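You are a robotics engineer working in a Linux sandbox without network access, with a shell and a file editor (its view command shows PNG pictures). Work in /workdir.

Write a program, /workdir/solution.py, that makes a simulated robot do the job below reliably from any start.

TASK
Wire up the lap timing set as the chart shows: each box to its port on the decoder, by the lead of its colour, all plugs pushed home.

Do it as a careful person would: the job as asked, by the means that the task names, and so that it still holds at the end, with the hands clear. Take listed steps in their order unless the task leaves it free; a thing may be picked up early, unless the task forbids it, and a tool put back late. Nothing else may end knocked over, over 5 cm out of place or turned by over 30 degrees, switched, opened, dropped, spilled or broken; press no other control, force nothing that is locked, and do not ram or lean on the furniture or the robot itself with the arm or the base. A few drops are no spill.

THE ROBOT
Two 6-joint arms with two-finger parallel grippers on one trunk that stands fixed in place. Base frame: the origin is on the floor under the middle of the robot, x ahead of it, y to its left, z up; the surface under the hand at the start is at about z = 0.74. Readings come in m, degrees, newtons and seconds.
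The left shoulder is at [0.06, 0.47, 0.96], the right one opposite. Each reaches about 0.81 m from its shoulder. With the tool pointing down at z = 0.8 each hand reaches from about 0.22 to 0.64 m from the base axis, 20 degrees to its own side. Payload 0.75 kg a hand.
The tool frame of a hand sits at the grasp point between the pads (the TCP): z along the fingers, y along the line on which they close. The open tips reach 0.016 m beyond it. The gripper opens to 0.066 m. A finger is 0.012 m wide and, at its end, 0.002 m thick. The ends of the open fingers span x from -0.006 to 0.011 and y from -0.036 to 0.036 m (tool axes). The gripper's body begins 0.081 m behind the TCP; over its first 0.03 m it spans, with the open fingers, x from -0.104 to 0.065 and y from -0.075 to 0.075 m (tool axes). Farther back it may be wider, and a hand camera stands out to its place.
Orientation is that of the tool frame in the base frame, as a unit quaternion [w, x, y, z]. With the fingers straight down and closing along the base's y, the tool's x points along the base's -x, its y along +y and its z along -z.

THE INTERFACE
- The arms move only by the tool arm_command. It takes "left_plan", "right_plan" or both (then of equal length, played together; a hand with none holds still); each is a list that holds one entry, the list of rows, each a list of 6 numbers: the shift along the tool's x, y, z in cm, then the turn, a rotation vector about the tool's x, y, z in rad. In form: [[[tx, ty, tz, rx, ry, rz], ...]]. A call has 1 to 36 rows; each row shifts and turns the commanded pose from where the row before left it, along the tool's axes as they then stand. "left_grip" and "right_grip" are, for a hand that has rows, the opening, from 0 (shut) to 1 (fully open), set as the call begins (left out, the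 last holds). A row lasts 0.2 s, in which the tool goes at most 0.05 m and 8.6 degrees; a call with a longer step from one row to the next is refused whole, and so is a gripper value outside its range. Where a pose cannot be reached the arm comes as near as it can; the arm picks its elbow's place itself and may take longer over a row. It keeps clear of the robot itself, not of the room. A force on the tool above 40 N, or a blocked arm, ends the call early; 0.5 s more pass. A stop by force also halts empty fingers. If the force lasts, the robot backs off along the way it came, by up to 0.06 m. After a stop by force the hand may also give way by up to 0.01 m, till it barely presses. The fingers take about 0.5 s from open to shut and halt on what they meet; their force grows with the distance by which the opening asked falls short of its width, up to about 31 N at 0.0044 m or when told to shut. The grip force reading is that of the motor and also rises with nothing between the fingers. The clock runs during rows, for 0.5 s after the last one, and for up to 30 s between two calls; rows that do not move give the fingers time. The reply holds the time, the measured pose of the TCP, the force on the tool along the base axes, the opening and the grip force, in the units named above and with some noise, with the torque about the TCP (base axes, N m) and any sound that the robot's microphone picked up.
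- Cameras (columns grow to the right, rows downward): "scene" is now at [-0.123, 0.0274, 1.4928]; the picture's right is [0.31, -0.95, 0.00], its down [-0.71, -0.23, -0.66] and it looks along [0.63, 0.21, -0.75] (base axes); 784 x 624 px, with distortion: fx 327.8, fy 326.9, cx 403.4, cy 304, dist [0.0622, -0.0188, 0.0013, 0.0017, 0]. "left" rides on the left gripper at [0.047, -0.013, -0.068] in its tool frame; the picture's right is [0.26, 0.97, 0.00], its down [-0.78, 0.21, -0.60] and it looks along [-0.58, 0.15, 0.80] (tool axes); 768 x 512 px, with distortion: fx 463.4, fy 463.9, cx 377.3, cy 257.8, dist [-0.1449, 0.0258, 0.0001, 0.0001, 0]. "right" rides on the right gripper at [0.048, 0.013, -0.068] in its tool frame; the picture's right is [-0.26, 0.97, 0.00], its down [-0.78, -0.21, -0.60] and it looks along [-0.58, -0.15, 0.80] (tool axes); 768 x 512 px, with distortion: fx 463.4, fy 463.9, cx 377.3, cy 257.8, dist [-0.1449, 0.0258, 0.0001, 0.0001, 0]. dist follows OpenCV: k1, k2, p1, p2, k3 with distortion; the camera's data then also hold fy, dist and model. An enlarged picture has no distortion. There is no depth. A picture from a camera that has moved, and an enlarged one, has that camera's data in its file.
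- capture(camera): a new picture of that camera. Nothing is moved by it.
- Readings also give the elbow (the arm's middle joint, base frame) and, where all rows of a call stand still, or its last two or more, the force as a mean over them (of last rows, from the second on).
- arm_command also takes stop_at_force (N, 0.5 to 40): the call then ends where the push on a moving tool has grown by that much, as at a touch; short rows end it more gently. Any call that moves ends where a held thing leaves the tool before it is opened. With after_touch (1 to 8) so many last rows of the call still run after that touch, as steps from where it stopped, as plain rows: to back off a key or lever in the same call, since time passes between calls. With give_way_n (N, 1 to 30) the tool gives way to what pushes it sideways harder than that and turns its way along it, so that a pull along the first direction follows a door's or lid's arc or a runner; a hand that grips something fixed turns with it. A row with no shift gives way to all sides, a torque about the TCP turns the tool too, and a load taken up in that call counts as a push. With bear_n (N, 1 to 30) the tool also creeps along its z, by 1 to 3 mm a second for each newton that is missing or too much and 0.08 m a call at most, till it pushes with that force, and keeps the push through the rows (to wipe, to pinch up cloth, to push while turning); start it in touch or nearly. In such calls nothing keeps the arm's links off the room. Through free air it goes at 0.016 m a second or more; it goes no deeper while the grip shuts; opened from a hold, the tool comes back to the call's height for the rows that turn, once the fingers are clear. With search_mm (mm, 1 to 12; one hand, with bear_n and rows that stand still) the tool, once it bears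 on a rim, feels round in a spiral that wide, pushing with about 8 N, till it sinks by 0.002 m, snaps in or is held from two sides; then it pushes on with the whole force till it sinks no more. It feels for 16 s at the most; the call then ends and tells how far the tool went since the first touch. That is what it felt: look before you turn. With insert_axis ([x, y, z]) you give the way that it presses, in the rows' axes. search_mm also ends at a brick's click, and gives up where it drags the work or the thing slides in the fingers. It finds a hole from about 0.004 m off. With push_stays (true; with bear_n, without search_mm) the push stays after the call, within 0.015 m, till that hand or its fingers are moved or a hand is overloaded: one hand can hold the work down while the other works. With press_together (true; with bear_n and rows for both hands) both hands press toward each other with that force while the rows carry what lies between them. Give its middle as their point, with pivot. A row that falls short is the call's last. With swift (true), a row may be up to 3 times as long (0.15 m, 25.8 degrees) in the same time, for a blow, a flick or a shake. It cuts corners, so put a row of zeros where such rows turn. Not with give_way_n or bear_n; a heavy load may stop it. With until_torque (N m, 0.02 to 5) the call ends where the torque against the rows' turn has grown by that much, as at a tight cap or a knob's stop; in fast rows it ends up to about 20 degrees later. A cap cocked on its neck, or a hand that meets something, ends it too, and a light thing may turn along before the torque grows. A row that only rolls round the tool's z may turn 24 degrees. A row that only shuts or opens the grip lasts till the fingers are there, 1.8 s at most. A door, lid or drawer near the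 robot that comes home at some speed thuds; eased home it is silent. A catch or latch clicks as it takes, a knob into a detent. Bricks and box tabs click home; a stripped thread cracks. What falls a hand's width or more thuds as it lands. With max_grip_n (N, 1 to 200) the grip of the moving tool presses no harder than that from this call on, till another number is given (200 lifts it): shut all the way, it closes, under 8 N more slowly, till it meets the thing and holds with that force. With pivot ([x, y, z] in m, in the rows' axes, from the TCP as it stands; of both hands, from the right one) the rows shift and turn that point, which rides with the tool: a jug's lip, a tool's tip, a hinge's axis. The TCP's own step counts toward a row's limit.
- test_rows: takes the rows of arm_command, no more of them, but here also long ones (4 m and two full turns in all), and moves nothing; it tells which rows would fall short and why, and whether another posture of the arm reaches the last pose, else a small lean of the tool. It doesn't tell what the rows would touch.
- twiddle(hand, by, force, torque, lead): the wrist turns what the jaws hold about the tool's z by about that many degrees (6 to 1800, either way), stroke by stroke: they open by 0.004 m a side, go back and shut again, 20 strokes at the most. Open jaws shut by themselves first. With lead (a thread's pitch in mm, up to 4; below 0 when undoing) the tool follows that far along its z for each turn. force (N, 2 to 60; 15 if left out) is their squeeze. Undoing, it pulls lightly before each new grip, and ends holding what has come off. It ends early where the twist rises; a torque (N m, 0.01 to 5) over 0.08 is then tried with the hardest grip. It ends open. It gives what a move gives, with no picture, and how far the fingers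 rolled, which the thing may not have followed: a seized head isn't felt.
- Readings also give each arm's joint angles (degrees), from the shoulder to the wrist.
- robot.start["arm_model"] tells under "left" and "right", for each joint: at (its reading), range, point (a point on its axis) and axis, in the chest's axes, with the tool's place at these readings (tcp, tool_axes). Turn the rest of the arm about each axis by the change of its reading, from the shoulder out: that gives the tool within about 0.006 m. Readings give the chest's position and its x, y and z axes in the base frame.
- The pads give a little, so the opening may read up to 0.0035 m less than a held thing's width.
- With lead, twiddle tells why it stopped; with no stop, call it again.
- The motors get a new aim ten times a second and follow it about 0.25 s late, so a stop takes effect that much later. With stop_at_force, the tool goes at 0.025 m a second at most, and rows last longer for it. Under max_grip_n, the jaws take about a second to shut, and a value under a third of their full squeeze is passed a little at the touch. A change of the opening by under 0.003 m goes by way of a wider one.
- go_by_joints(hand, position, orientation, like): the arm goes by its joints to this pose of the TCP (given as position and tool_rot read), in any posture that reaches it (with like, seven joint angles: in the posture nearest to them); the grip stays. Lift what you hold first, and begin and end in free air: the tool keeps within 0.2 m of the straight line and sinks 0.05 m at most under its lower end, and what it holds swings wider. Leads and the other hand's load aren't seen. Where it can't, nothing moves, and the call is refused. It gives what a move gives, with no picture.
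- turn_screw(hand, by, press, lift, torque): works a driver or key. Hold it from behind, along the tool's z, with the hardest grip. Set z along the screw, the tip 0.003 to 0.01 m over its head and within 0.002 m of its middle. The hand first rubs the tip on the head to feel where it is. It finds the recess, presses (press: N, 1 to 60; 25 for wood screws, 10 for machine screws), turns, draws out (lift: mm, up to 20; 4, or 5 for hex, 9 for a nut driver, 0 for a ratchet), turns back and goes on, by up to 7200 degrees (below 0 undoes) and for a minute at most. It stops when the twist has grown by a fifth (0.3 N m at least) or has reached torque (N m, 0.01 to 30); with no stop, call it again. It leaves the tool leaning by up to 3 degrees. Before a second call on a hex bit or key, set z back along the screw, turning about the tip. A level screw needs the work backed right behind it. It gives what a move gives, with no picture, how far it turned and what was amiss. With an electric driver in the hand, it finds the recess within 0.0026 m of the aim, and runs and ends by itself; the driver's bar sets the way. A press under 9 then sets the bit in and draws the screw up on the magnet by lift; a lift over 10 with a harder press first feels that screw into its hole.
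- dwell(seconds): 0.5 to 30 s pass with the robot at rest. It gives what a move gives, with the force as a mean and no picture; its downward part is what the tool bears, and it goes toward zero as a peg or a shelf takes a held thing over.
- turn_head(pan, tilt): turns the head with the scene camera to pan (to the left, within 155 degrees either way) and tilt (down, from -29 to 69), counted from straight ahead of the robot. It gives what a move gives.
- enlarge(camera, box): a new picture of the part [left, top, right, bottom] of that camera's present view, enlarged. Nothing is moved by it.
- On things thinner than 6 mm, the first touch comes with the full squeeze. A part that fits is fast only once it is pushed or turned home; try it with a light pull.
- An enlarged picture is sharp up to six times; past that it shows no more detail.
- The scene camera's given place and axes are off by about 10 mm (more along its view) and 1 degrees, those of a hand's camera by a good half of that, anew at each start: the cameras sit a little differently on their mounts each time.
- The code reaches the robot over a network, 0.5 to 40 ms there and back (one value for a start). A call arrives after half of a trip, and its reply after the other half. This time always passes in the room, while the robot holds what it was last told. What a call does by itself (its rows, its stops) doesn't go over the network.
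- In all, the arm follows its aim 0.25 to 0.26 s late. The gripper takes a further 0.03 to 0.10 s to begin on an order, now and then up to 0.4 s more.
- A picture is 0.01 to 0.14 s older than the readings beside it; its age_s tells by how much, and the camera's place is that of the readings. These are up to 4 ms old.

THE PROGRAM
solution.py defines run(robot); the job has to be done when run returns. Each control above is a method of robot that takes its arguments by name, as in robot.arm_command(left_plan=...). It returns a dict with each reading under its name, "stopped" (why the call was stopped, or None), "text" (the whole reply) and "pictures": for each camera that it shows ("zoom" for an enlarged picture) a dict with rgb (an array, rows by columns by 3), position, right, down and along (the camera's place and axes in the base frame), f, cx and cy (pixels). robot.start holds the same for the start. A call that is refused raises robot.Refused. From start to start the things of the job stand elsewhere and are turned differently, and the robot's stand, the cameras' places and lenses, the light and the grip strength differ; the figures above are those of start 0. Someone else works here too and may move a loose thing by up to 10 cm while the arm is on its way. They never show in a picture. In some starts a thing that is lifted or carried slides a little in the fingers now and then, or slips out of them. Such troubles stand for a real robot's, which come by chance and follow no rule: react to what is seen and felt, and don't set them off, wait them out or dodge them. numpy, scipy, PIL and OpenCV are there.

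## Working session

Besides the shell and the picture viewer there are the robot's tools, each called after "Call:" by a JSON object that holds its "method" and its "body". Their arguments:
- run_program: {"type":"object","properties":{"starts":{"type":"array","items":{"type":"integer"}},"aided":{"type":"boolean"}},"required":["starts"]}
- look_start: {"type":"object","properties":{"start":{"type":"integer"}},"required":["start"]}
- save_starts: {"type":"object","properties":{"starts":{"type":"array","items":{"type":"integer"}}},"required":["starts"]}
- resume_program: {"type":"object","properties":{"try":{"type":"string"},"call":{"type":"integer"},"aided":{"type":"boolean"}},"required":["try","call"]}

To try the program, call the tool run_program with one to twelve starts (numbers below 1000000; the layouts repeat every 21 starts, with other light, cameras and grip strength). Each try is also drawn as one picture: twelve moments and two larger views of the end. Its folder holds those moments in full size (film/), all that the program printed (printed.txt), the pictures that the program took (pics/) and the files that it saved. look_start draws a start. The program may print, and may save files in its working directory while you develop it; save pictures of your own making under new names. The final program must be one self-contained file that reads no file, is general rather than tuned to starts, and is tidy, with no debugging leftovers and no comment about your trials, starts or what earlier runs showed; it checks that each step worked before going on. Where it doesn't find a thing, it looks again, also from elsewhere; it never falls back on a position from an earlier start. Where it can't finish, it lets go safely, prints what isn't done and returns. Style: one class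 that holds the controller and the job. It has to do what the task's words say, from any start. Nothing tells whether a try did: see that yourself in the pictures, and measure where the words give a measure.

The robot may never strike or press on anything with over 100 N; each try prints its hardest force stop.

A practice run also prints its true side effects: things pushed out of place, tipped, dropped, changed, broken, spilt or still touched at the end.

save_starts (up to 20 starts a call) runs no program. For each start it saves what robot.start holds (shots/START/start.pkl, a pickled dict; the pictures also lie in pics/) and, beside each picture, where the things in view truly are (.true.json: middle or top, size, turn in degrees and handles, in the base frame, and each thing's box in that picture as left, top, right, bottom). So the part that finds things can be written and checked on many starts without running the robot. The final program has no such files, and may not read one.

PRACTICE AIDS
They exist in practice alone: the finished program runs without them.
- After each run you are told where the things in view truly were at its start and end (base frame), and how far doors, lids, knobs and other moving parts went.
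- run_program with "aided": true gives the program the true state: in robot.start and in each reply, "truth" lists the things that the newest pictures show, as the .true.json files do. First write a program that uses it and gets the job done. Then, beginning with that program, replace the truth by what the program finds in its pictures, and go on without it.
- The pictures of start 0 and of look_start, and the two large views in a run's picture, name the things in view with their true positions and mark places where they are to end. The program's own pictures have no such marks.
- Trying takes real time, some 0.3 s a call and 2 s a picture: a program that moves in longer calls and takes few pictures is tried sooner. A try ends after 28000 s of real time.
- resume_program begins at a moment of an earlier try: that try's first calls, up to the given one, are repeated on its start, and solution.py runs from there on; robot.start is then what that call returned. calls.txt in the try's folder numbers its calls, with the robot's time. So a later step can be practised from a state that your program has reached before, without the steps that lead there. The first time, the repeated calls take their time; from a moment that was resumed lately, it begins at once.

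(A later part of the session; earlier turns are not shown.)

```bash
cd /workdir && cat p1.py
```

```text
"""Wires up the lap timing set: each box to its port on the decoder, by the lead of its colour.

The printed labels on the fronts calibrate the cameras and the arms (one Kalman filter for all).
The head camera finds the plugs, a hand camera guides each grasp and each insertion.
Lengths are in metres and angles in radians unless a name or a comment says otherwise; poses are 4 x 4 matrices.
"""
import cv2
import numpy as np
from scipy.spatial.transform import Rotation

HANDS = ("left", "right")
UP = np.array([0.0, 0.0, 1.0])

# The rack's frame: origin in the decoder's middle port, x into the fronts, y to the left.
PORT_HEIGHT = 0.045
LEADS = {  # the chart's rows: label, where the two ports are along the rack, and the pin's length, width and height
    "yellow": dict(word="LOOP", decoder=0.10, box=0.3702, pin=(0.030, 0.00635, 0.00635)),
    "red": dict(word="POWER", decoder=0.05, box=0.2351, pin=(0.010, 0.0055, 0.0055)),
    "blue": dict(word="BOARD", decoder=0.0, box=-0.215, pin=(0.009, 0.012, 0.0045)),
    "green": dict(word="LIGHTS", decoder=-0.05, box=-0.3177, pin=(0.014, 0.0035, 0.0035)),
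    "white": dict(word="HORN", decoder=-0.10, box=-0.4022, pin=(0.014, 0.0035, 0.0035)),
}
BODIES = {colour: (0.016, 0.012) if colour == "blue" else (0.014, 0.014) for colour in LEADS}  # width, height
BODY_LENGTH, BOOT_LENGTH, BOOT_WIDTH = 0.030, 0.010, 0.008
PAINTS = {  # log(red / green) and log(blue / green), less those of the table
    "yellow": (-0.03, -1.3), "red": (0.8, 0.15), "blue": (-0.67, 0.86), "green": (-1.1, -0.3), "white": (-0.22, 0.23),
}

# A fingertip in the tool's frame, with y counted from the pad: its outline as the hand's camera sees it.
FINGER = np.array([(12.6, 9.5, -4.5), (8.0, 1.5, 16.1), (7.8, 0.2, 16.3), (-2.3, 0.2, 16.4), (-5.4, 0.2, -4.5),
                   (-5.4, 9.5, -4.5)]) / 1000
FINGER_ROOT = np.array([(-10, 0, -40), (6, 0, -40), (20, 6, -40), (20, 24, -40), (-10, 24, -40)]) / 1000

# Labels: the letters' left edges in hundredths of their height, and that height on the decoder and on the box.
WORDS = {
    "LOOP": ((-113, -66, 1, 68), 0.01388, 0.01705),
    "POWER": ((-159, -101, -37, 56, 107), 0.01238, 0.0170),
    "BOARD": ((-155, -91, -29, 37, 101), 0.01278, 0.0170),
    "LIGHTS": ((-157, -107, -79, -12, 52, 106), 0.01263, 0.01596),
    "HORN": ((-127, -59, 8, 72), 0.01388, 0.0170),
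}
LABEL_DROP = {"decoder": 0.02472, "box": 0.02578}
GLYPHS = {
    "A": "22,101 0,1 13,1 18,25 38,25 43,1 54,1 35,99 | 27,78 34,35 20,35",
    "B": "1,99 1,1 29,1 39,3 49,12 52,25 49,44 37,53 45,58 49,65 49,87 42,95 35,99"
         " | 14,48 29,48 36,42 39,25 33,12 14,12 | 14,89 28,89 35,84 37,70 32,61 14,59",
    "D": "1,100 1,1 37,1 47,11 51,24 51,85 44,93 36,98 | 14,89 32,87 37,77 37,21 34,14 27,10 14,10",
    "E": "1,99 1,1 38,1 38,10 14,10 14,47 34,47 34,57 14,57 14,89 38,89 38,99",
    "G": "14,100 5,90 1,76 1,31 3,13 9,4 18,-1 32,-1 43,9 46,0 53,0 53,49 28,49 28,40 41,38 41,20 33,11 26,9"
         " 17,14 14,31 17,84 22,89 33,89 39,82 39,68 52,68 52,88 45,96 37,100",
    "H": "1,99 1,1 14,1 14,46 39,46 39,1 53,1 53,99 40,99 40,57 14,57 14,99",
    "I": "1,99 1,1 13,1 13,99",
    "L": "1,99 1,1 38,1 38,10 14,10 14,99",
    "N": "1,99 1,1 11,1 11,67 40,1 49,1 49,99 38,99 38,36 10,99",
    "O": "28,101 9,96 3,88 0,74 0,27 3,12 11,3 26,-1 38,-1 48,7 54,19 54,30 52,86 43,98"
         " | 27,90 38,86 41,76 41,19 37,13 30,10 18,13 14,26 14,81 19,88",
    "P": "32,99 0,99 0,0 13,0 13,46 38,49 46,56 49,64 47,88 40,96 | 14,90 29,90 35,84 35,66 30,57 14,57",
    "R": "1,100 1,1 14,1 14,46 24,46 38,1 50,1 37,49 48,63 48,87 42,94 33,98 | 14,90 29,90 35,83 35,68 28,58 14,58",
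    "S": "22,100 11,97 4,91 1,82 1,71 6,58 35,31 37,17 33,11 24,9 17,15 12,30 1,28 3,12 10,3 20,-1 30,-1 40,2"
         " 47,9 50,19 50,30 41,45 15,69 13,81 17,87 27,89 34,83 37,71 48,74 48,78 40,95",
    "T": "1,100 1,89 17,89 17,1 30,1 30,89 47,89 47,100",
    "W": "1,100 16,1 27,1 41,72 55,1 65,1 81,100 70,100 59,30 46,99 36,99 22,30 12,100",
}
TIP_CLEARANCE = 0.0015

# The filter's state: the rack (x, y, z, yaw), the head camera's error, and for each arm its joint offsets,
# its camera's error, a shift of its foot, and what is left over at the pose of its latest picture.
RACK, HEAD = slice(0, 4), slice(4, 10)
OFFSETS = {"left": slice(10, 16), "right": slice(31, 37)}
MOUNT = {"left": slice(16, 22), "right": slice(37, 43)}
FOOT = {"left": slice(22, 25), "right": slice(43, 46)}
LOCAL = {"left": slice(25, 31), "right": slice(46, 52)}
LOCAL_SPREAD = np.array([0.002] * 3 + [0.0004] * 3)
ARM_SPREAD = np.r_[[0.015] * 3, [0.035] * 3, [0.01] * 3, [0.005] * 3, [0.002] * 3, LOCAL_SPREAD]
SPREAD = np.r_[0.04, 0.08, 0.003, 0.06, [0.015] * 3, [0.01] * 3, ARM_SPREAD, ARM_SPREAD]


def pose_of(axes=np.eye(3), at=(0, 0, 0)):
    pose = np.eye(4)
    pose[:3, :3], pose[:3, 3] = axes, at
    return pose


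def turn(vector):
    return cv2.Rodrigues(np.array(vector, float))[0]


def twist(values):
    """The pose that turns by the first three values and shifts by the last three."""
    return pose_of(turn(values[:3]), values[3:])


def untwist(pose):
    return np.r_[Rotation.from_matrix(pose[:3, :3]).as_rotvec(), pose[:3, 3]]


def inverse(pose):
    return pose_of(pose[:3, :3].T, -pose[:3, :3].T @ pose[:3, 3])


def carry(pose, points):
    return np.asarray(points) @ pose[:3, :3].T + pose[:3, 3]


def distance(pose, other):
    return np.linalg.norm(pose[:3, 3] - other[:3, 3])


def yaw_of(pose):
    return np.arctan2(pose[1, 0], pose[0, 0])


def slopes(function, values, step=1e-5):
    """A function's flattened value and its Jacobian."""
    value = function(values).ravel()
    return value, np.transpose([(function(values + step * unit).ravel() - value) / step for unit in np.eye(len(values))])


def project(view, points):
    """Pixels of points that are given in the camera's frame; far outside the picture for those it cannot see."""
    depth = np.maximum(points[..., 2], 1e-3)
    x, y = points[..., 0] / depth, points[..., 1] / depth
    k1, k2, p1, p2 = view.get("dist", np.zeros(5))[:4]
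    square = x * x + y * y
    gain = 1 + k1 * square + k2 * square * square
    column = view["f"] * (x * gain + 2 * p1 * x * y + p2 * (square + 2 * x * x)) + view["cx"]
    row = view.get("fy", view["f"]) * (y * gain + 2 * p2 * x * y + p1 * (square + 2 * y * y)) + view["cy"]
    return np.where((square < 2.2)[..., None], np.stack([column, row], -1), -1e4)


def within(view, pixels, border=1):
    height, width = view["rgb"].shape[:2]
    return ((pixels > border) & (pixels < (width - 1 - border, height - 1 - border))).all(-1)


def sample(image, pixels):
    return cv2.remap(image, pixels.astype(np.float32), None, cv2.INTER_LINEAR, borderMode=cv2.BORDER_REPLICATE)


def outline(width, height, bevel=0.0002):
    """Points around a section: a circle where width and height agree, else a rectangle with rounded corners."""
    radius = width / 2 if width == height else bevel
    angles = (np.arange(24) + 0.5) * np.pi / 12
    around = np.c_[np.cos(angles), np.sin(angles)]
    return around * radius + np.sign(around) * (width / 2 - radius, height / 2 - radius)


def front_mark(layers, margin, x=0.0):
    """A pattern on the fronts, from layers of (polygons in the rack's y and z, shade)."""
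    def lift(points):
        return np.c_[np.full(len(points), x), points]
    corners = np.vstack([polygon for polygons, _ in layers for polygon in polygons])
    low, high = corners.min(0) - margin, corners.max(0) + margin
    cell = lift([low, (high[0], low[1]), high, (low[0], high[1])])
    return dict(layers=[([lift(polygon) for polygon in polygons], shade) for polygons, shade in layers],
                cell=cell, centre=cell.mean(0))


def front_marks():
    """The ten labels as whole words, and the finer marks: their letters and the ports."""
    words, details = [], []
    for colour, lead in LEADS.items():
        starts, *heights = WORDS[lead["word"]]
        for side, height in zip(("decoder", "box"), heights):
            ink = -1 if side == "box" and colour in ("yellow", "white") else 1
            letters = []
            for letter, start in zip(lead["word"], starts):
                parts = [np.array([corner.split(",") for corner in part.split()], float) for part in GLYPHS[letter].split("|")]
                letters.append([(part + (start, -50)) * (-height / 100, height / 100) + (lead[side], -LABEL_DROP[side])
                                for part in parts])
            words.append(front_mark([(sum(letters, []), ink)], 0.15 * height))
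            details += [front_mark([(parts, ink)], (0.1 * height, 0.2 * height))
                        for letter, parts in zip(lead["word"], letters) if letter != "I"]
            _, width, height = lead["pin"]
            rim, hole = (outline(width + grown, height + grown) + (lead[side], 0) for grown in (0.0023, 0.0007))
            details.append(front_mark([([rim], 0.4 + 0.4 * ink), ([hole], -1)], 0.0015, x=-0.0004))
    return words, details


def finger_marks(gap):
    marks = []
    for side in (-1, 1):
        def place(points):
            return (points + (0, gap / 2, 0)) * (1, side, 1)
        cell = place(np.array([(-4, -4, 16), (13, -4, 16), (13, 7, 16), (-4, 7, 16)]) / 1000)
        marks.append(dict(layers=[([place(FINGER)], -1)], cell=cell, centre=place(FINGER[2]),
                          solid=place(np.vstack([FINGER, FINGER_ROOT]))))
    return marks


def match(view, mark, to_camera, reach):
    """Where a mark's centre shows within reach (pixels, each way) of its expected place, and how well it fits."""
    cell = project(view, carry(to_camera, mark["cell"]))
    if (cell < -5e3).any() or not 30 < cv2.contourArea(cell.astype(np.float32)) < 6e4:
        return None, 0
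    corner = np.floor(cell.min(0)).astype(int)
    size = np.ceil(cell.max(0)).astype(int) - corner + 1
    low = np.maximum(corner - reach, 0)
    high = np.minimum(corner + size + reach, view["grey"].shape[::-1])
    if (high - low < size + 2).any():
        return None, 0
    canvas = np.zeros(size[::-1] * 4, np.float32)
    for polygons, shade in mark["layers"]:
        drawn = [(project(view, carry(to_camera, polygon)) - corner) * 64 + 24 for polygon in polygons]
        cv2.fillPoly(canvas, [np.round(polygon).astype(np.int32) for polygon in drawn], shade, shift=4)
    pattern = cv2.GaussianBlur(cv2.resize(canvas, tuple(size), interpolation=cv2.INTER_AREA), (0, 0), 1.0)
    mask = cv2.fillConvexPoly(np.zeros_like(pattern), np.round(cell - corner).astype(np.int32), 1)
    scores = cv2.matchTemplate(view["grey"][low[1]:high[1], low[0]:high[0]], pattern, cv2.TM_CCOEFF_NORMED, mask=mask)
    scores[~(np.abs(scores) <= 1)] = 0
    row, column = np.unravel_index(scores.argmax(), scores.shape)
    if not (0 < row < len(scores) - 1 and 0 < column < scores.shape[1] - 1):
        return None, 0
    peak = np.array([column + summit(*scores[row, column - 1:column + 2]), row + summit(*scores[row - 1:row + 2, column])])
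    return project(view, carry(to_camera, mark["centre"])) + low + peak - corner, scores[row, column]


def summit(before, top, after):
    """Where a parabola through three samples peaks, counted from the middle one."""
    return 0.5 * (before - after) / np.minimum(before - 2 * top + after, -1e-9)


def fuse(predict, seen, noise, mean, cov, start=None, rounds=3):
    """Iterated Kalman update that discounts outliers. Rows of seen belong together; also returns their misfits."""
    estimate = mean if start is None else start
    weights = np.ones(len(seen))
    for _ in range(rounds):
        value, jacobian = slopes(predict, estimate)
        innovation = seen.ravel() - value + jacobian @ (estimate - mean)
        for _ in range(5):
            variance = np.repeat(noise ** 2 / weights, seen[0].size)
            gain = np.linalg.solve(jacobian @ cov @ jacobian.T + np.diag(variance), jacobian @ cov).T
            step = gain @ innovation
            misfit = np.linalg.norm((innovation - jacobian @ step).reshape(len(seen), -1), axis=1) / noise
            weights = 1 / (1 + (misfit / 2.5) ** 2)
        estimate = mean + step
    cov = cov - gain @ jacobian @ cov
    return estimate, (cov + cov.T) / 2, misfit


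def ramp(values, low, high):
    return np.clip((values - low) / (high - low), 0, 1)


def paint_maps(rgb):
    """For each lead's colour, and for black, how surely each pixel has it. The brown table is the yardstick."""
    logs = np.log(cv2.GaussianBlur(rgb.astype(np.float32), (0, 0), 0.7) + 8)
    light = logs[..., 1]
    tint = logs[..., ::2] - light[..., None]
    brown = (tint[..., 0] > 0.08) & (tint[..., 0] < 0.5) & (tint[..., 1] < -0.08) & (tint[..., 1] > -0.55)
    if brown.sum() < 500:
        brown[:] = True
    brown &= light > np.percentile(light[brown], 85) - 0.6
    tint -= np.median(tint[brown], axis=0)
    table = (brown & (np.abs(tint).max(-1) < 0.12)).astype(np.float32)
    share, total = (cv2.blur(cv2.blur(image, (61, 61)), (61, 61)) for image in (table, table * light))
    light = light - (total + 0.01 * np.median(light[brown])) / (share + 0.01)
    maps = {"black": ramp(-light, 0.6, 1.0)}
    for colour, (red, blue) in PAINTS.items():
        square = red * red + blue * blue
        along = (tint[..., 0] * red + tint[..., 1] * blue) / square
        across = np.abs(tint[..., 0] * blue - tint[..., 1] * red) / square
        if colour == "white":
            maps[colour] = ramp(light, 0.0, 0.25) * ramp(along, 0.25, 0.55) * ramp(-np.hypot(along - 0.9, across), -1.0, -0.7)
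        else:
            least = {"yellow": -0.7, "red": -1.6}.get(colour, -1.0)
            maps[colour] = ramp(along, 0.25, 0.5) * ramp(0.55 * along - across, 0, 0.08) * ramp(light, least, least + 0.3)
    return {name: image.astype(np.float32) for name, image in maps.items()}


def patch(length, width, step=0.002):
    """A grid of points in a plug's x and y."""
    x, y = np.meshgrid(np.arange(length[0], length[1] + 1e-6, step), np.arange(width[0], width[1] + 1e-6, step))
    return np.c_[x.ravel(), y.ravel()]


def plug_parts(colour):
    """Body, pin and boot as convex clouds in the plug's frame: origin in the body's middle, x toward the tip."""
    def rod(start, end, width, height, bevel, rear, front):
        rings = ((start, rear), (start + rear, 0), (end - 2 * front, 0), (end, front))
        return np.vstack([np.insert(outline(width - 2 * less, height - 2 * less, bevel), 0, x, axis=1) for x, less in rings])
    end = BODY_LENGTH / 2
    length, *section = LEADS[colour]["pin"]
    bevel = 0.0012 if colour == "blue" else 0.0002
    return (rod(-end, end, *BODIES[colour], bevel, 0.6 * bevel, 0.4 * bevel),
            rod(end, end + length, *section, 0.0002, 0, 0.0003 if colour == "blue" else 0.001),
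            rod(-end - BOOT_LENGTH, -end, BOOT_WIDTH, BOOT_WIDTH, 0, 0.0012, 0))


def hull_of(view, to_camera, cloud):
    return cv2.convexHull(project(view, carry(to_camera, cloud)).astype(np.float32))


def contour(view, to_camera, cloud, hiding):
    """Points along a convex cloud's silhouette that no hull in hiding covers, with their pixels and outward normals."""
    pixels = project(view, carry(to_camera, cloud))
    order = cv2.convexHull(pixels.astype(np.float32), returnPoints=False).ravel()
    order = np.r_[order, order[0]]
    run = np.r_[0, np.cumsum(np.linalg.norm(np.diff(pixels[order], axis=0), axis=1))]
    stations = np.arange(0, run[-1], 4.0)
    points = np.transpose([np.interp(stations, run, cloud[order, axis]) for axis in range(3)])
    pixels = project(view, carry(to_camera, points))
    ahead, behind = np.roll(pixels, -1, 0) - pixels, pixels - np.roll(pixels, 1, 0)
    normals = (ahead + behind)[:, ::-1] * (1, -1)
    normals /= np.linalg.norm(normals, axis=1)[:, None] + 1e-9
    normals *= np.sign(np.sum(normals * (pixels - pixels.mean(0)), axis=1))[:, None]
    keep = within(view, pixels, 4) & (np.sum(ahead * behind, axis=1) > 0.8 * np.linalg.norm(ahead, axis=1) * np.linalg.norm(behind, axis=1))
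    for hull in hiding:
        keep &= np.array([cv2.pointPolygonTest(hull, tuple(pixel), True) < -3 for pixel in pixels])
    return points[keep], pixels[keep], normals[keep]


def edge_offsets(pixels, normals, reach, rgb=None, paint=None):
    """How far along each normal the strongest edge lies, and whether it is a clear one.

    An edge is a step in the colour picture, or the end of the paint, or both if both are given."""
    steps = np.arange(-reach - 3, reach + 4)
    places = pixels[:, None] + steps[:, None] * normals[:, None]
    strength = 1
    if rgb is not None:
        profiles = sample(rgb, places).astype(np.float32)
        strength = np.linalg.norm(profiles[:, 1:-3] - profiles[:, 3:-1], axis=-1) / 80
    if paint is not None:
        profiles = sample(paint, places)
        fall = profiles[:, :-4] - profiles[:, 4:]
        strength = strength * (fall if rgb is None else ramp(fall, 0, 0.3))
    best = (strength[:, 1:-1] * (1 - 0.3 * np.abs(steps[3:-3]) / reach)).argmax(1) + 1
    before, top, after = (strength[np.arange(len(best)), best + shift] for shift in (-1, 0, 1))
    return steps[best + 2] + summit(before, top, after), (top > 0.2) & (top >= before) & (top >= after)


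def fit_plug(view, to_camera, colour, spread, reach):
    """Fits a plug's outline to a picture. Returns the twist from its expected pose, and the share of the body's
    outline that then lies on edges. Spread tells how far each part of that twist may go."""
    (body, *others), shift, share = plug_parts(colour), np.zeros(6), 0.0
    for stage, span in enumerate((reach, reach, 10, 5, 3, 3, 2)):
        pose, rgb = to_camera @ twist(shift), view["rgb"] if stage >= 4 else None
        traces = [contour(view, pose, body, view["fingers"])]
        if len(traces[0][0]) < 8:
            return shift, 0.0
        edges = [edge_offsets(*traces[0][1:], span, rgb, view["paint"][colour])]
        for part in others if stage >= 4 else ():
            trace = contour(view, pose, part, view["fingers"] + [hull_of(view, pose, body)])
            if len(trace[0]):
                traces.append(trace)
                edges.append(edge_offsets(*trace[1:], span, rgb))
        points, pixels, normals = (np.concatenate(column) for column in zip(*traces))
        offsets, clear = (np.concatenate(column) for column in zip(*edges))
        if clear.sum() < 8:
            return shift, 0.0

        def predict(values):
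            return np.sum((project(view, carry(to_camera @ twist(values), points)) - pixels) * normals, axis=1)[clear]
        noise = np.full(clear.sum(), 0.6 if stage >= 4 else 1 + span / 4)
        freedom = np.multiply(spread, 1 if stage >= 3 else (1, 0.2, 1, 1, 1, 0.3))
        shift, _, misfit = fuse(predict, offsets[clear, None], noise, np.zeros(6), np.diag(freedom ** 2), shift, rounds=1)
        clear[clear] = misfit < 2.5
        share = clear[:len(traces[0][0])].mean()
    return shift, share


def distinct(plugs):
    """The plugs, best first, without those that are a better one seen again."""
    kept = []
    for plug in sorted(plugs, key=lambda plug: -plug["score"]):
        if all(plug["colour"] != other["colour"] or distance(plug["pose"], other["pose"]) > 0.014 for other in kept):
            kept.append(plug)
    return kept


def arm_chain(model, chest):
    """An arm's six turning joints in the base frame."""
    turning = [index for index, axis in enumerate(model["axis"]) if np.any(axis)]
    axes = np.array(model["axis"])[turning]
    tool = Rotation.from_matrix(np.transpose(model["tool_axes"])).as_matrix()
    return dict(turning=turning, zero=np.radians(model["at"])[turning], limits=np.radians(model["range"])[turning],
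                points=np.array(model["point"])[turning] + chest, axes=axes / np.linalg.norm(axes, axis=1)[:, None],
                tool=pose_of(tool, np.add(model["tcp"], chest)))


def forward(chain, joints, with_jacobian=False):
    pose, axes, points = np.eye(4), [], []
    for axis, point, angle in zip(chain["axes"], chain["points"], joints - chain["zero"]):
        axes.append(pose[:3, :3] @ axis)
        points.append(carry(pose, point))
        rotation = turn(axis * angle)
        pose = pose @ pose_of(rotation, point - rotation @ point)
    pose = pose @ chain["tool"]
    if with_jacobian:
        return pose, np.c_[axes, np.cross(axes, pose[:3, 3] - np.array(points))].T
    return pose


def solve(chain, pose, joints):
    """Joint angles for a tool pose, by Newton's method from the given ones; None where it is out of reach."""
    for _ in range(60):
        now, jacobian = forward(chain, joints, True)
        error = np.r_[cv2.Rodrigues(pose[:3, :3] @ now[:3, :3].T)[0].ravel(), pose[:3, 3] - now[:3, 3]]
        if np.abs(error).max() < 5e-5:
            return joints
        step = np.linalg.solve(jacobian.T @ jacobian + 1e-5 * np.eye(6), jacobian.T @ error)
        joints = joints + step * min(1, 0.3 / np.abs(step[:3]).max(), 0.8 / np.abs(step).max())
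    return joints if np.abs(error).max() < 2e-3 else None


def place_tcp(chain, position, joints):
    """The joint angles with the first three changed so that the TCP is at a position."""
    for _ in range(4):
        now, jacobian = forward(chain, joints, True)
        lever = jacobian[3:, :3]
        step = np.linalg.solve(lever.T @ lever + 1e-5 * np.eye(3), lever.T @ (position - now[:3, 3]))
        joints = joints + np.r_[step.clip(-0.3, 0.3), 0, 0, 0]
    return joints


def margin(chain, joints):
    """How far the nearest joint is from its limit, or the arm from being stretched out."""
    return min((joints - chain["limits"][:, 0]).min(), (chain["limits"][:, 1] - joints).min(), (joints[2] - 0.3) / 2)


def posture(chain, pose, near):
    """The joint angles for a tool pose whose wrist is wound most like near. They may pass a limit a little."""
    joints = solve(chain, pose, near)
    if joints is None:
        return None
    wrists = np.array([joints[3:], joints[3:] * (1, -1, 1) + (np.pi, 0, np.pi)])
    wrists = (wrists + np.pi) % (2 * np.pi) - np.pi
    wrists = np.vstack([wrists + 2 * np.pi * np.array([a, 0, b]) for a in (-1, 0, 1) for b in (-1, 0, 1)])
    beyond = np.abs(wrists - wrists.clip(*chain["limits"][3:].T)).sum(1)
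    change = wrists - near[3:]
    cost = 60 * beyond + np.abs(change).sum(1) + 3 * np.abs(change[:, 0] + change[:, 2])
    return np.r_[joints[:3], wrists[cost.argmin()]]


def tool_axes(yaw, tilt):
    """The fingers point down, tilted ahead, and the hand's camera rides above them."""
    return turn(yaw * UP) @ turn((0, -tilt, 0)) @ np.diag([1.0, -1.0, -1.0])


def grasp_of(colour, tilt, along=0.0):
    """The tool's pose in a lying plug's frame, with the pads this far ahead of the body's middle."""
    axes = tool_axes(0, tilt)
    tips = FINGER[2:4] @ axes.T
    return pose_of(axes, (along - tips[:, 0].mean() + 0.0035, 0, TIP_CLEARANCE - tips[:, 2].min() - BODIES[colour][1] / 2))
```

```bash
cd /workdir && cat p3.py
```

```text
class Wirer:
    def __init__(self, robot):
        self.robot = robot
        self.reading = robot.start
        self.chain = {hand: arm_chain(robot.start["arm_model"][hand], robot.start["chest position"]) for hand in HANDS}
        self.mount = {hand: inverse(self.chain[hand]["tool"]) @ self.given_pose(robot.start["pictures"][hand]) for hand in HANDS}
        self.state = np.r_[0.55, -0.02, 0.74 + PORT_HEIGHT, np.zeros(len(SPREAD) - 3)]
        self.cov = np.diag(SPREAD ** 2)
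        self.words, self.details = front_marks()
        self.fingers_seen = dict.fromkeys(HANDS, 0)

    # ---- calibration ----

    @staticmethod
    def given_pose(picture):
        axes = np.transpose([picture["right"], picture["down"], picture["along"]])
        return pose_of(Rotation.from_matrix(axes).as_matrix(), picture["position"])

    def joints(self, hand):
        return np.radians(self.reading[hand + "_joint angles"])[self.chain[hand]["turning"]]

    def make_view(self, camera, picture):
        grey = np.log(cv2.cvtColor(np.ascontiguousarray(picture["rgb"]), cv2.COLOR_RGB2GRAY).astype(np.float32) + 15)
        view = dict(picture, camera=camera, pose=self.given_pose(picture), grey=cv2.GaussianBlur(grey - grey.mean(), (0, 0), 0.7))
        view["paint"], view["fingers"] = paint_maps(picture["rgb"]), []
        if camera in HANDS:
            self.forget_local(camera)
            to_camera = inverse(self.camera_in_tool(camera, self.state))
            view["gap"], view["joints"] = self.reading[camera + "_finger_gap"], self.joints(camera)
            view["fingers"] = [hull_of(view, to_camera, mark["solid"]) for mark in finger_marks(view["gap"])]
            view["rest"] = inverse(forward(self.chain[camera], view["joints"])) @ view["pose"] @ inverse(self.mount[camera])
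        return view

    def forget_local(self, hand):
        local = LOCAL[hand]
        self.state[local] = self.cov[local, :] = self.cov[:, local] = 0
        self.cov[local, local] = np.diag(LOCAL_SPREAD ** 2)

    def rack(self, state=None):
        x, y, z, yaw = (self.state if state is None else state)[RACK]
        return pose_of(turn(yaw * UP), (x, y, z))

    def tool_pose(self, hand, joints, rest, state):
        """Where the tool truly is at these joint readings; rest is what their rounding hides."""
        pose = forward(self.chain[hand], joints + state[OFFSETS[hand]]) @ rest @ twist(state[LOCAL[hand]])
        return pose_of(at=state[FOOT[hand]]) @ pose

    def camera_in_tool(self, hand, state):
        return self.mount[hand] @ twist(state[MOUNT[hand]])

    def camera_pose(self, view, state=None):
        state, camera = self.state if state is None else state, view["camera"]
        if camera not in HANDS:
            return view["pose"] @ twist(state[HEAD])
        return self.tool_pose(camera, view["joints"], view["rest"], state) @ self.camera_in_tool(camera, state)

    def sight(self, view, marks, to_camera, state, cov, least):
        """The marks that show where the given belief allows them, each as (score, centre, pixel)."""
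        centres = np.array([mark["centre"] for mark in marks])
        _, jacobian = slopes(lambda values: project(view, carry(to_camera(values), centres)), state)
        spread = np.sqrt(np.einsum("ij,jk,ik->i", jacobian, cov, jacobian)).reshape(-1, 2)
        pose, found = to_camera(state), []
        for mark, reach in zip(marks, np.minimum(3 * spread + 4, 400).astype(int)):
            pixel, score = match(view, mark, pose, reach)
            if score > least:
                found.append((score, mark["centre"], pixel))
        return found

    def weigh(self, view, found, to_camera, slack, start=None):
        """The belief after these sightings, which may be off by slack (m), and how many of them agree with it."""
        centres, pixels = (np.array([entry[index] for entry in found]) for index in (1, 2))
        noise = np.hypot(0.25, slack * view["f"] / carry(to_camera(self.state), centres)[:, 2])
        state, cov, misfit = fuse(lambda values: project(view, carry(to_camera(values), centres)),
                                  pixels, noise, self.state, self.cov, start, rounds=2)
        return state, cov, int((misfit < 3).sum())

    def register(self, view):
        """Refines the calibration by the labels and ports in a view; returns how many marks bore it out."""
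        def to_camera(state):
            return inverse(self.camera_pose(view, state)) @ self.rack(state)
        words = sorted(self.sight(view, self.words, to_camera, self.state, self.cov, 0.45), key=lambda entry: -entry[0])
        best = (self.state, self.cov, 0)
        for seed in [[word] for word in words[:4]] or [[]]:
            state, cov, agreeing = self.weigh(view, seed, to_camera, 0.001) if seed else best
            for marks, least, slack in ((self.words, 0.5, 0.001), (self.details, 0.6, 0.0003), (self.details, 0.7, 0.0001)):
                found = self.sight(view, marks, to_camera, state, cov, least)
                state, cov, agreeing = self.weigh(view, found, to_camera, slack, state) if found else (state, cov, 0)
            if agreeing > best[2]:
                best = (state, cov, agreeing)
            if agreeing >= 8:
                break
        if best[2] < (3 if np.trace(self.cov[RACK, RACK]) < 1e-3 else 8):
            return 0
        self.state, self.cov = best[:2]
        return best[2]

    def register_fingers(self, view):
        """Ties a hand's camera to its fingertips."""
        hand = view["camera"]

        def to_camera(state):
            return inverse(self.camera_in_tool(hand, state))
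        state, cov = self.state, self.cov
        for least in (0.75, 0.85):
            found = self.sight(view, finger_marks(view["gap"]), to_camera, state, cov + np.diag(SPREAD ** 2) * 0.01, least)
            if len(found) < 2:
                return
            state, cov, agreeing = self.weigh(view, found, to_camera, 0.0002, state)
        if agreeing == 2:
            self.state, self.cov = state, cov
            self.fingers_seen[hand] += 1

    # ---- finding plugs ----

    def lying(self, colour, x, y, yaw):
        """The pose of a plug that lies on the table there."""
        return pose_of(turn(yaw * UP), (x, y, self.state[RACK][2] - PORT_HEIGHT + BODIES[colour][1] / 2))

    def find_plugs(self, view, colours, near, reach):
        """The plugs that lie within reach (m, in x and y) of a place, best first."""
        step = 0.001
        low = np.subtract(near[:2], reach) - 0.04
        x, y = np.meshgrid(*(np.arange(start, start + 2 * span + 0.08, step) for start, span in zip(low, reach)))
        grid = np.stack([x, y, np.full_like(x, self.state[RACK][2] - PORT_HEIGHT + 0.007)], -1)
        pixels = project(view, carry(inverse(self.camera_pose(view)), grid))
        usable = within(view, pixels) & (carry(inverse(self.rack()), grid)[..., 0] < -0.006)
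        maps = {name: sample(image, pixels) * usable.astype(np.float32) for name, image in view["paint"].items()}
        zones = ((None, patch((-0.014, 0.014), (-0.005, 0.005)), 1.0),
                 (None, np.vstack([patch((-0.012, 0.012), side) for side in ((-0.014, -0.012), (0.012, 0.014))]), -0.5),
                 (None, patch((0.021, 0.025), (-0.006, 0.006)), -0.3),
                 (None, patch((-0.024, -0.02), (-0.006, 0.006)), -0.3),
                 ("black", patch((-0.024, -0.018), (-0.002, 0.002)), 0.3),
                 (None, patch((-0.036, -0.03), (-0.004, 0.004)), 0.4))
        yaws, slides = (values.ravel() for values in np.meshgrid(np.radians(np.arange(-180, 180, 4)), np.arange(-8, 9, 2) * step))
        ahead = np.c_[np.cos(yaws), np.sin(yaws)]
        bases = np.stack([ahead, ahead[:, ::-1] * (-1, 1)], 1)
        plugs = []
        for colour in colours:
            thick = cv2.GaussianBlur(maps[colour], (0, 0), 5.5)
            for row, column in np.argwhere((thick > 0.45) & (thick == cv2.dilate(thick, np.ones((15, 15), np.uint8))))[:40]:
                centres = np.array([x[row, column], y[row, column]]) + ahead * slides[:, None]
                scores = sum(weight * sample(maps[name or colour], (centres[:, None] + points @ bases - low) / step).mean(1)
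                             for name, points, weight in zones)
                best = scores.argmax()
                if scores[best] > 0.65 and (np.abs(centres[best] - near[:2]) < reach).all():
                    plugs.append(dict(colour=colour, score=scores[best], pose=self.lying(colour, *centres[best], yaws[best])))
        return distinct(plugs)
```

```bash
cd /workdir && cat solution.py && cat exp.py && cat exp2.py && cat t3.py t4.py t7.py t8.py lay.py && ls runs runs/*|head -80
```

```text
import sys; sys.path.insert(0,'/workdir')
from exp import *
from geo import proj
def run(robot):
    j=X(robot); j.quiet=True
    j.move('left',[0.3,0.42,1.0],frame(0,20,False)); j.move('right',[0.3,-0.42,1.0],frame(0,20,False))
    j.jgo('left',[0.30,0.46,1.0],frame(-20,40),[20,-20,0,130,110,-30,110]); j.jgo('right',[0.30,-0.46,1.0],frame(20,40),[20,-20,0,130,110,-30,110])
    robot.turn_head(pan=0,tilt=48)
    p=j.cap('scene')
    for y in(.33,-.04,-.41):
        uv=proj(p,[[x,y+s,z] for x,z in((.27,.74),(.60,.83)) for s in(-.19,.19)]); c=(uv.min(0)+uv.max(0))/2; w=max(np.ptp(uv[:,0]),np.ptp(uv[:,1])*784/624)/2
        print(c,w); j.zoom('scene',[c[0]-w,c[1]-w*624/784,c[0]+w,c[1]+w*624/784])
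    u,v=proj(p,[.79,-.02,.93])[0]; j.zoom('scene',[u-110,v-88,u+110,v+88])
    j.done()
import numpy as np, pickle, time
from scipy.spatial.transform import Rotation as Rot
from kin import Arm, frame, J as JI
np.set_printoptions(precision=4,suppress=True,linewidth=200)
class X:
    def __init__(s,r):
        s.r=r; s.last=r.start; s.cmd={h:s.pose(h) for h in('left','right')}; s.n=0; s.log=[]
        m=r.start.get('arm_model') or pickle.load(open('/workdir/shots/0/start.pkl','rb'))['arm_model']
        s.arm={h:Arm(m[h]) for h in('left','right')}; s.quiet=False
    def pose(s,h):
        return np.array(s.last[h+'_position']),Rot.from_quat(s.last[h+'_tool_rot'],scalar_first=True).as_matrix()
    def q(s,h): return np.radians(np.array(s.last[h+'_joint angles'])[JI])
    def say(s,h,tag):
        p,R=s.cmd[h]; pm,Rm=s.pose(h)
        s.log.append(dict(h=h,tag=tag,cmd=s.cmd[h],rep={k:v for k,v in s.last.items() if k not in('pictures',)}))
        if not s.quiet: print(tag,h,p,'err',np.round((pm-p)*1000,1),np.round(np.degrees(Rot.from_matrix(Rm@R.T).as_rotvec()),1),'F',s.last[h+'_wrist_force'],s.last['stopped'],s.last['time_s'],np.round(np.degrees(s.q(h)),1),s.last[h+'_finger_gap'])
    def rows(s,h,poses):
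        p0,R0=s.cmd[h]; rows=[]
        for p,R in poses:
            rows.append([float(v) for v in (*(R0.T@(p-p0)*100),*Rot.from_matrix(R0.T@R).as_rotvec())]); p0,R0=p,R
        s.cmd[h]=(p0,R0); return rows
    def move(s,h,p,R=None,step=0.03,still=2,**kw):
        p0,R0=s.cmd[h]; p=np.array(p,float); R=R0 if R is None else R; rv=Rot.from_matrix(R0.T@R).as_rotvec()
        n=int(max(1,np.ceil(np.linalg.norm(p-p0)/step),np.ceil(np.linalg.norm(rv)/0.12)))
        poses=[(p0+(p-p0)*i/n,R0@Rot.from_rotvec(rv*i/n).as_matrix()) for i in range(1,n+1)]+[(p,R)]*still
        s.last=s.r.arm_command(**{h+'_plan':[s.rows(h,poses)]},**kw); s.say(h,'move')
    def jgo(s,h,p,R,like):
        s.last=s.r.go_by_joints(hand=h,position=[float(v) for v in p],orientation=[float(v) for v in Rot.from_matrix(R).as_quat(scalar_first=True)],like=[float(v) for v in like])
        s.cmd[h]=(np.array(p,float),R); s.say(h,'jgo')
    def keep(s,rep,name):
        rep=dict(rep); rep['state']={k:v for k,v in s.last.items() if k not in('pictures','truth')}
        pickle.dump(rep,open(f'{s.n:02d}_{name}.pkl','wb')); s.n+=1
    def cap(s,c):
        rep=s.r.capture(camera=c); s.keep(rep,c); return rep['pictures'][c]
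    def zoom(s,c,box):
        rep=s.r.enlarge(camera=c,box=[int(b) for b in box]); s.keep(rep,c+'_zoom'); return rep['pictures']['zoom']
    def done(s): pickle.dump(s.log,open('log.pkl','wb'))
from exp import *
TH={h:pickle.load(open(f'/workdir/th_{h}.pkl','rb')) for h in('left','right')}
rv=lambda R:Rot.from_matrix(R).as_rotvec()
class Y(X):
    def true(s,h):
        q=s.q(h); a=s.arm[h]; p,R=s.pose(h); p0,R0=a.fk(q)[:2]; p1,R1=a.fk(q+TH[h][:6])[:2]
        return p+p1-p0+TH[h][27:30],R1@R0.T@R
    def toread(s,h,p,R,q0=None):
        a=s.arm[h]; q=a.ik(np.array(p)-TH[h][27:30],R,s.q(h) if q0 is None else q0)-TH[h][:6]; return a.fk(q)[:2]
    def tgo(s,h,p,R,n=3,tol=.001,**kw):
        pr,Rr=s.toread(h,p,R); pm,Rm=s.pose(h); pc,Rc=s.cmd[h]
        far=np.linalg.norm(pr-pm)>.03
        for i in range(n):
            pm,Rm=s.pose(h); pc,Rc=s.cmd[h]
            if i==0 and far: s.move(h,pr+[0,0,.006],Rr,**kw)
            else: s.move(h,pc+pr-pm,Rr@Rm.T@Rc,**kw)
            pt,Rt=s.true(h); print('   true err',np.round((pt-p)*1000,1),np.round(np.degrees(rv(Rt@R.T)),1))
            if np.linalg.norm(pt-p)<tol: break
    def grip(s,h,v,**kw):
        s.last=s.r.arm_command(**{h+'_plan':[[[0]*6]*3],h+'_grip':v},**kw); s.say(h,'grip'); print('   gf',s.last[h+'_gripper_force'])
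    def text(s): print('   TEXT',' | '.join(l for l in s.last['text'].split('\n') if not l.startswith(('left_','right_','chest','head','time'))))
    def plugs(s,name):
        for t in s.r.capture(camera='scene').get('truth',[]):
            if t['name']==name: print('   ',t)
import pickle,glob,time,numpy as np
exec(open('p1.py').read()+open('p3.py').read())
from montage import load
np.set_printoptions(precision=3,suppress=True,linewidth=200)
class R: pass
def new(s):
    r=R(); r.start=load(s); return Wirer(r)
def V(w,d,n):
    f=glob.glob(f'runs/{d}/{n:02d}_*.pkl')[0]; r=pickle.load(open(f,'rb')); w.reading=r['state']; cam=f.split('/')[-1][3:-4].split('_')[0]
    return w.make_view(cam,list(r['pictures'].values())[0])
if __name__=='__main__':
    for s in range(12):
        w=new(s); t=time.time(); print(s,[w.register(V(w,f'009_start{s}',n)) for n in(2,1,3)],w.state[:3],np.degrees(w.state[3]).round(1),np.degrees(w.state[4:7]),w.state[7:10],round(time.time()-t,1))
    w=new(0); [w.register(V(w,'009_start0',n)) for n in(2,1,3)]
    for h,ns in(('left',range(18,30)),('right',range(44,56))):
        t=time.time(); print([w.register(V(w,'006_start0',n)) for n in ns],time.time()-t)
        print(np.degrees(w.state[OFFSETS[h]]),np.degrees(w.state[MOUNT[h]][:3]),w.mount[h][:3,:3]@w.state[MOUNT[h]][3:]*1000,w.state[FOOT[h]]*1000,w.state[RACK])
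from t3 import *
from mont import mont
import os
if not os.path.exists('w0.pkl'):
    w=new(0); [w.register(V(w,'009_start0',n)) for n in(2,1,3)]
    for n in list(range(18,30))+list(range(44,56))+list(range(4,18))+list(range(30,44)): w.register(V(w,'006_start0',n))
    pickle.dump((w.state,w.cov),open('w0.pkl','wb'))
w=new(0); w.state,w.cov=pickle.load(open('w0.pkl','rb'))
if __name__=='__main__':
  for h in HANDS: print(np.degrees(w.state[OFFSETS[h]]),np.degrees(w.state[MOUNT[h]][:3]),w.mount[h][:3,:3]@w.state[MOUNT[h]][3:]*1000,np.sqrt(np.diag(w.cov))[MOUNT[h]]*1000,w.state[FOOT[h]]*1000,w.state[RACK])
  ims=[]
  for d,n in(('007_start0',0),('006_start0',18),('008_start0',2),('006_start0',44)):
    v=V(w,d,n); h=v['camera']; gap=w.reading[h+'_finger_gap']*1000; T=inverse(w.camera_in_tool(h,w.state))
    for s in(-1,1):
        P=np.array([[7.5,0,16],[7.5,2,16],[-2.5,0,16],[-2.5,2,16],[11,0,-4],[11,10,-4],[-6,0,-4]]); P=np.c_[P[:,0],s*(P[:,1]+gap/2),P[:,2]]/1000
        uv=project(v,carry(T,P)); c=uv[0]+[0,25]; M=np.array([[4,0,200-4*c[0]],[0,4,200-4*c[1]]]); im=cv2.warpAffine(((v['rgb'][...,::-1]/255.)**.7*255).astype(np.uint8),M,(400,400),flags=cv2.INTER_CUBIC)
        for i,p in enumerate(uv): q=tuple(int(round(x)) for x in M@np.r_[p,1]); cv2.circle(im,q,2,(0,255,0),-1); cv2.putText(im,str(i),q,0,.5,(255,255,0),1)
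        ims.append(im)
  mont(ims,'view/a.png',4,400)
from t4 import *
np.set_printoptions(precision=2,suppress=True,linewidth=200)
def draw(v,T,c,im=None):
    im=v['rgb'][...,::-1].copy() if im is None else im
    for part in plug_parts(c):
        for p in contour(v,T,part,v['fingers'])[1]: cv2.circle(im,(int(round(p[0])),int(round(p[1]))),0,(255,0,255),-1)
    for hl in v['fingers']: cv2.polylines(im,[hl.astype(np.int32)],True,(0,255,0),1)
    return im
if __name__=='__main__':
  for d,n in(('007_start0',0),('006_start0',44)):
    w2=new(0); v=V(w2,d,n); w2.register_fingers(v); h=v['camera']; print(w2.fingers_seen,w2.state[MOUNT[h]]*1000)
    w.register_fingers(V(w,d,n)); print(w.fingers_seen,w.state[MOUNT[h]]*1000)
  ims=[]
  def show(v,T,c):
    im=draw(v,T,c); u=project(v,T[:3,3]).astype(int); im=cv2.copyMakeBorder(im,200,200,200,200,0)[u[1]+200-200:u[1]+200+150,u[0]+200-90:u[0]+200+90]; ims.append(cv2.resize(im,None,fx=1.6,fy=1.6))
  for d,n in(('007_start0',0),('007_start0',1),('006_start0',25),('006_start0',44),('006_start0',54),('008_start0',5)):
    v=V(w,d,n); w.register(v); C=w.camera_pose(v); t0=time.time(); P=w.find_plugs(v,LEADS,C[:3,3],(.12,.14)); t1=time.time()
    for p in P:
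        T=inverse(C)@p['pose']; sh,share=fit_plug(v,T,p['colour'],(.001,.05,.15,.005,.005,.003),14); Q=p['pose']@twist(sh); cen=carry(Q,((LEADS[p['colour']]['pin'][0]-.01)/2,0,0))
        print(d,n,p['colour'],'%.2f'%p['score'],cen*1000,np.degrees(yaw_of(Q)).round(1)-90,'pitch',np.degrees(sh[1]).round(1),'share %.2f'%share,'t %.2f'%(time.time()-t1))
        if p is P[0]: show(v,T@twist(sh),p['colour'])
  for d,n,c in(('007_start0',2,'yellow'),('007_start0',3,'yellow'),('007_start0',5,'yellow'),('008_start0',0,'green'),('008_start0',3,'blue'),('008_start0',6,'green')):
    v=V(w,d,n); k=w.register(v); h=v['camera']; a=np.radians(40); ax=np.array([np.cos(a),0,np.sin(a)]); up=np.array([np.sin(a),0,-np.cos(a)])
    H=pose_of(np.c_[ax,np.cross(up,ax),up],ax*.008-up*.008); T=inverse(w.camera_in_tool(h,w.state))@H
    sh,share=fit_plug(v,T,c,(.001,.1,.012,.004,.0007,.003),45); Q=w.camera_pose(v)@T@twist(sh)
    print(d,n,c,k,np.degrees(sh[:3]),sh[3:]*1000,carry(Q,((LEADS[c]['pin'][0]-.01)/2,0,0))*1000,Q[:3,0],'share %.2f'%share); show(v,T@twist(sh),c)
  print(w.state[:4]*1000); mont(ims,'view/a.png',6,288)
from t3 import *
np.set_printoptions(precision=0,suppress=True,linewidth=220)
w=new(0); ch=w.chain['right']; near=np.radians([40,30,110,100,-25,100.])
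print('ports, right arm: rows x_face; cols y; best margin tilt40 roll0 / tilt45 / tilt40 roll<=20')
ys=[-.52,-.47,-.42,-.1,-.03,0,.03,.06,.09,.12]; print(ys)
for xf in(.48,.52,.54,.56,.58):
    row=[]
    for y in ys:
        m=[]
        for t,rolls in((40,[0]),(45,[0]),(40,[-20,-10,10,20])):
            b=-99
            for r in rolls:
                q=posture(ch,pose_of(turn((np.radians(r),0,0)),(xf-.015,y,.785))@grasp_of('green',np.radians(t)),near)
                if q is not None: b=max(b,np.degrees(margin(ch,q)))
            m.append(int(b))
        row.append('%3d/%3d/%3d'%tuple(m))
    print(xf,' '.join(row))
ys=[-.45,-.3,-.1,0,.05,.1,.15,.2]; print('picks yaw -35/0/35/70',ys)
for x in(.32,.36,.40,.44,.48):
    row=[]
    for y in ys:
        m=[]
        for yaw in(-35,0,35,70):
            q=posture(ch,w.lying('green',x,y,np.radians(yaw))@grasp_of('green',np.radians(40)),near); m.append(-99 if q is None else int(np.degrees(margin(ch,q))))
        row.append('%3d/%3d/%3d/%3d'%tuple(m))
    print(x,' '.join(row))
for h,sg in(('left',1),('right',-1)):
  for p,yaw,t in(((.36,.47,.98),20,40),((.40,.1,.92),0,65),((.40,.3,.92),0,65),((.42,.2,.88),-20,55),((.42,.2,.88),20,55)):
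    print(h,p,yaw,t,np.degrees(posture(w.chain[h],pose_of(tool_axes(np.radians(yaw*sg),np.radians(t)),np.multiply(p,(1,sg,1))),near)))
import json,glob,numpy as np,cv2
from scipy.interpolate import splprep,splev
from mont import mont
COL=dict(red=(0,0,230),yellow=(0,210,230),white=(255,255,255),blue=(230,80,0),green=(0,170,0))
def truth(i):
    T={}
    for f in sorted(glob.glob(f'shots/{i}/pics/*.true.json')):
        d=json.load(open(f)); d=d if isinstance(d,list) else [v for v in d.values() if isinstance(v,list)][0]
        for t in d: T[(t['name'],tuple(t['centre']))]=t
    return list(T.values())
if __name__=='__main__':
  ims=[]
  for i in range(21):
    im=np.full((260,600,3),90,np.uint8); px=lambda p:(int(300-p[1]*550),int(260-(p[0]-.14)*550))
    for x in(.2,.3,.4,.5): cv2.line(im,px((x,1)),px((x,-1)),(110,110,110),1)
    cv2.line(im,px((0,0)),px((1,0)),(110,110,110),1)
    for t in truth(i):
        c=t['name'].split()[0]
        if t['name'].endswith('plug'):
            a=np.radians(t['yaw']+90); d=np.array([np.cos(a),np.sin(a),0])*t['size'][2]/2; cv2.arrowedLine(im,px(t['centre']-d),px(t['centre']+d),COL[c],4)
        elif t['name'].endswith('lead'):
            P=np.array(t['corners'])[:,:2]; cv2.polylines(im,[np.array([px(p) for p in P])],True,COL[c],1)
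        elif 'chart' in t['name']: cv2.putText(im,f"{t['centre'][:2]} {t['yaw']}",(40,15),0,.5,(0,0,0),1)
    cv2.putText(im,str(i),(4,18),0,.6,(255,0,255),2); ims.append(im)
  mont(ims,'view/a.png',3,600)
runs:
003_start0
004_start0
005_start1
006_start0
007_start0
008_start0
009_start0
009_start1
009_start10
009_start11
009_start2
009_start3
009_start4
009_start5
009_start6
009_start7
009_start8
009_start9

runs/003_start0:
00_scene.pkl
01_scene_zoom.pkl
02_scene_zoom.pkl
03_left.pkl
04_left_zoom.pkl
05_left.pkl
06_left_zoom.pkl
07_left.pkl
08_left_zoom.pkl
09_right.pkl
10_right_zoom.pkl
11_right.pkl
12_right_zoom.pkl
13_right.pkl
14_right_zoom.pkl
15_right.pkl
16_right_zoom.pkl
17_scene.pkl
18_right.pkl
19_right_zoom.pkl
20_right.pkl
21_scene_zoom.pkl
calls.txt
film
film.png
pics
printed.txt
solution.py

runs/004_start0:
00_scene.pkl
01_scene_zoom.pkl
02_scene_zoom.pkl
03_scene_zoom.pkl
04_scene_zoom.pkl
05_left.pkl
06_scene.pkl
07_right.pkl
08_right.pkl
09_left.pkl
10_left.pkl
11_left.pkl
12_left.pkl
13_left.pkl
14_scene.pkl
calls.txt
film
film.png
log.pkl
pics
printed.txt
solution.py

runs/005_start1:
calls.txt
film
film.png
pics
printed.txt
```

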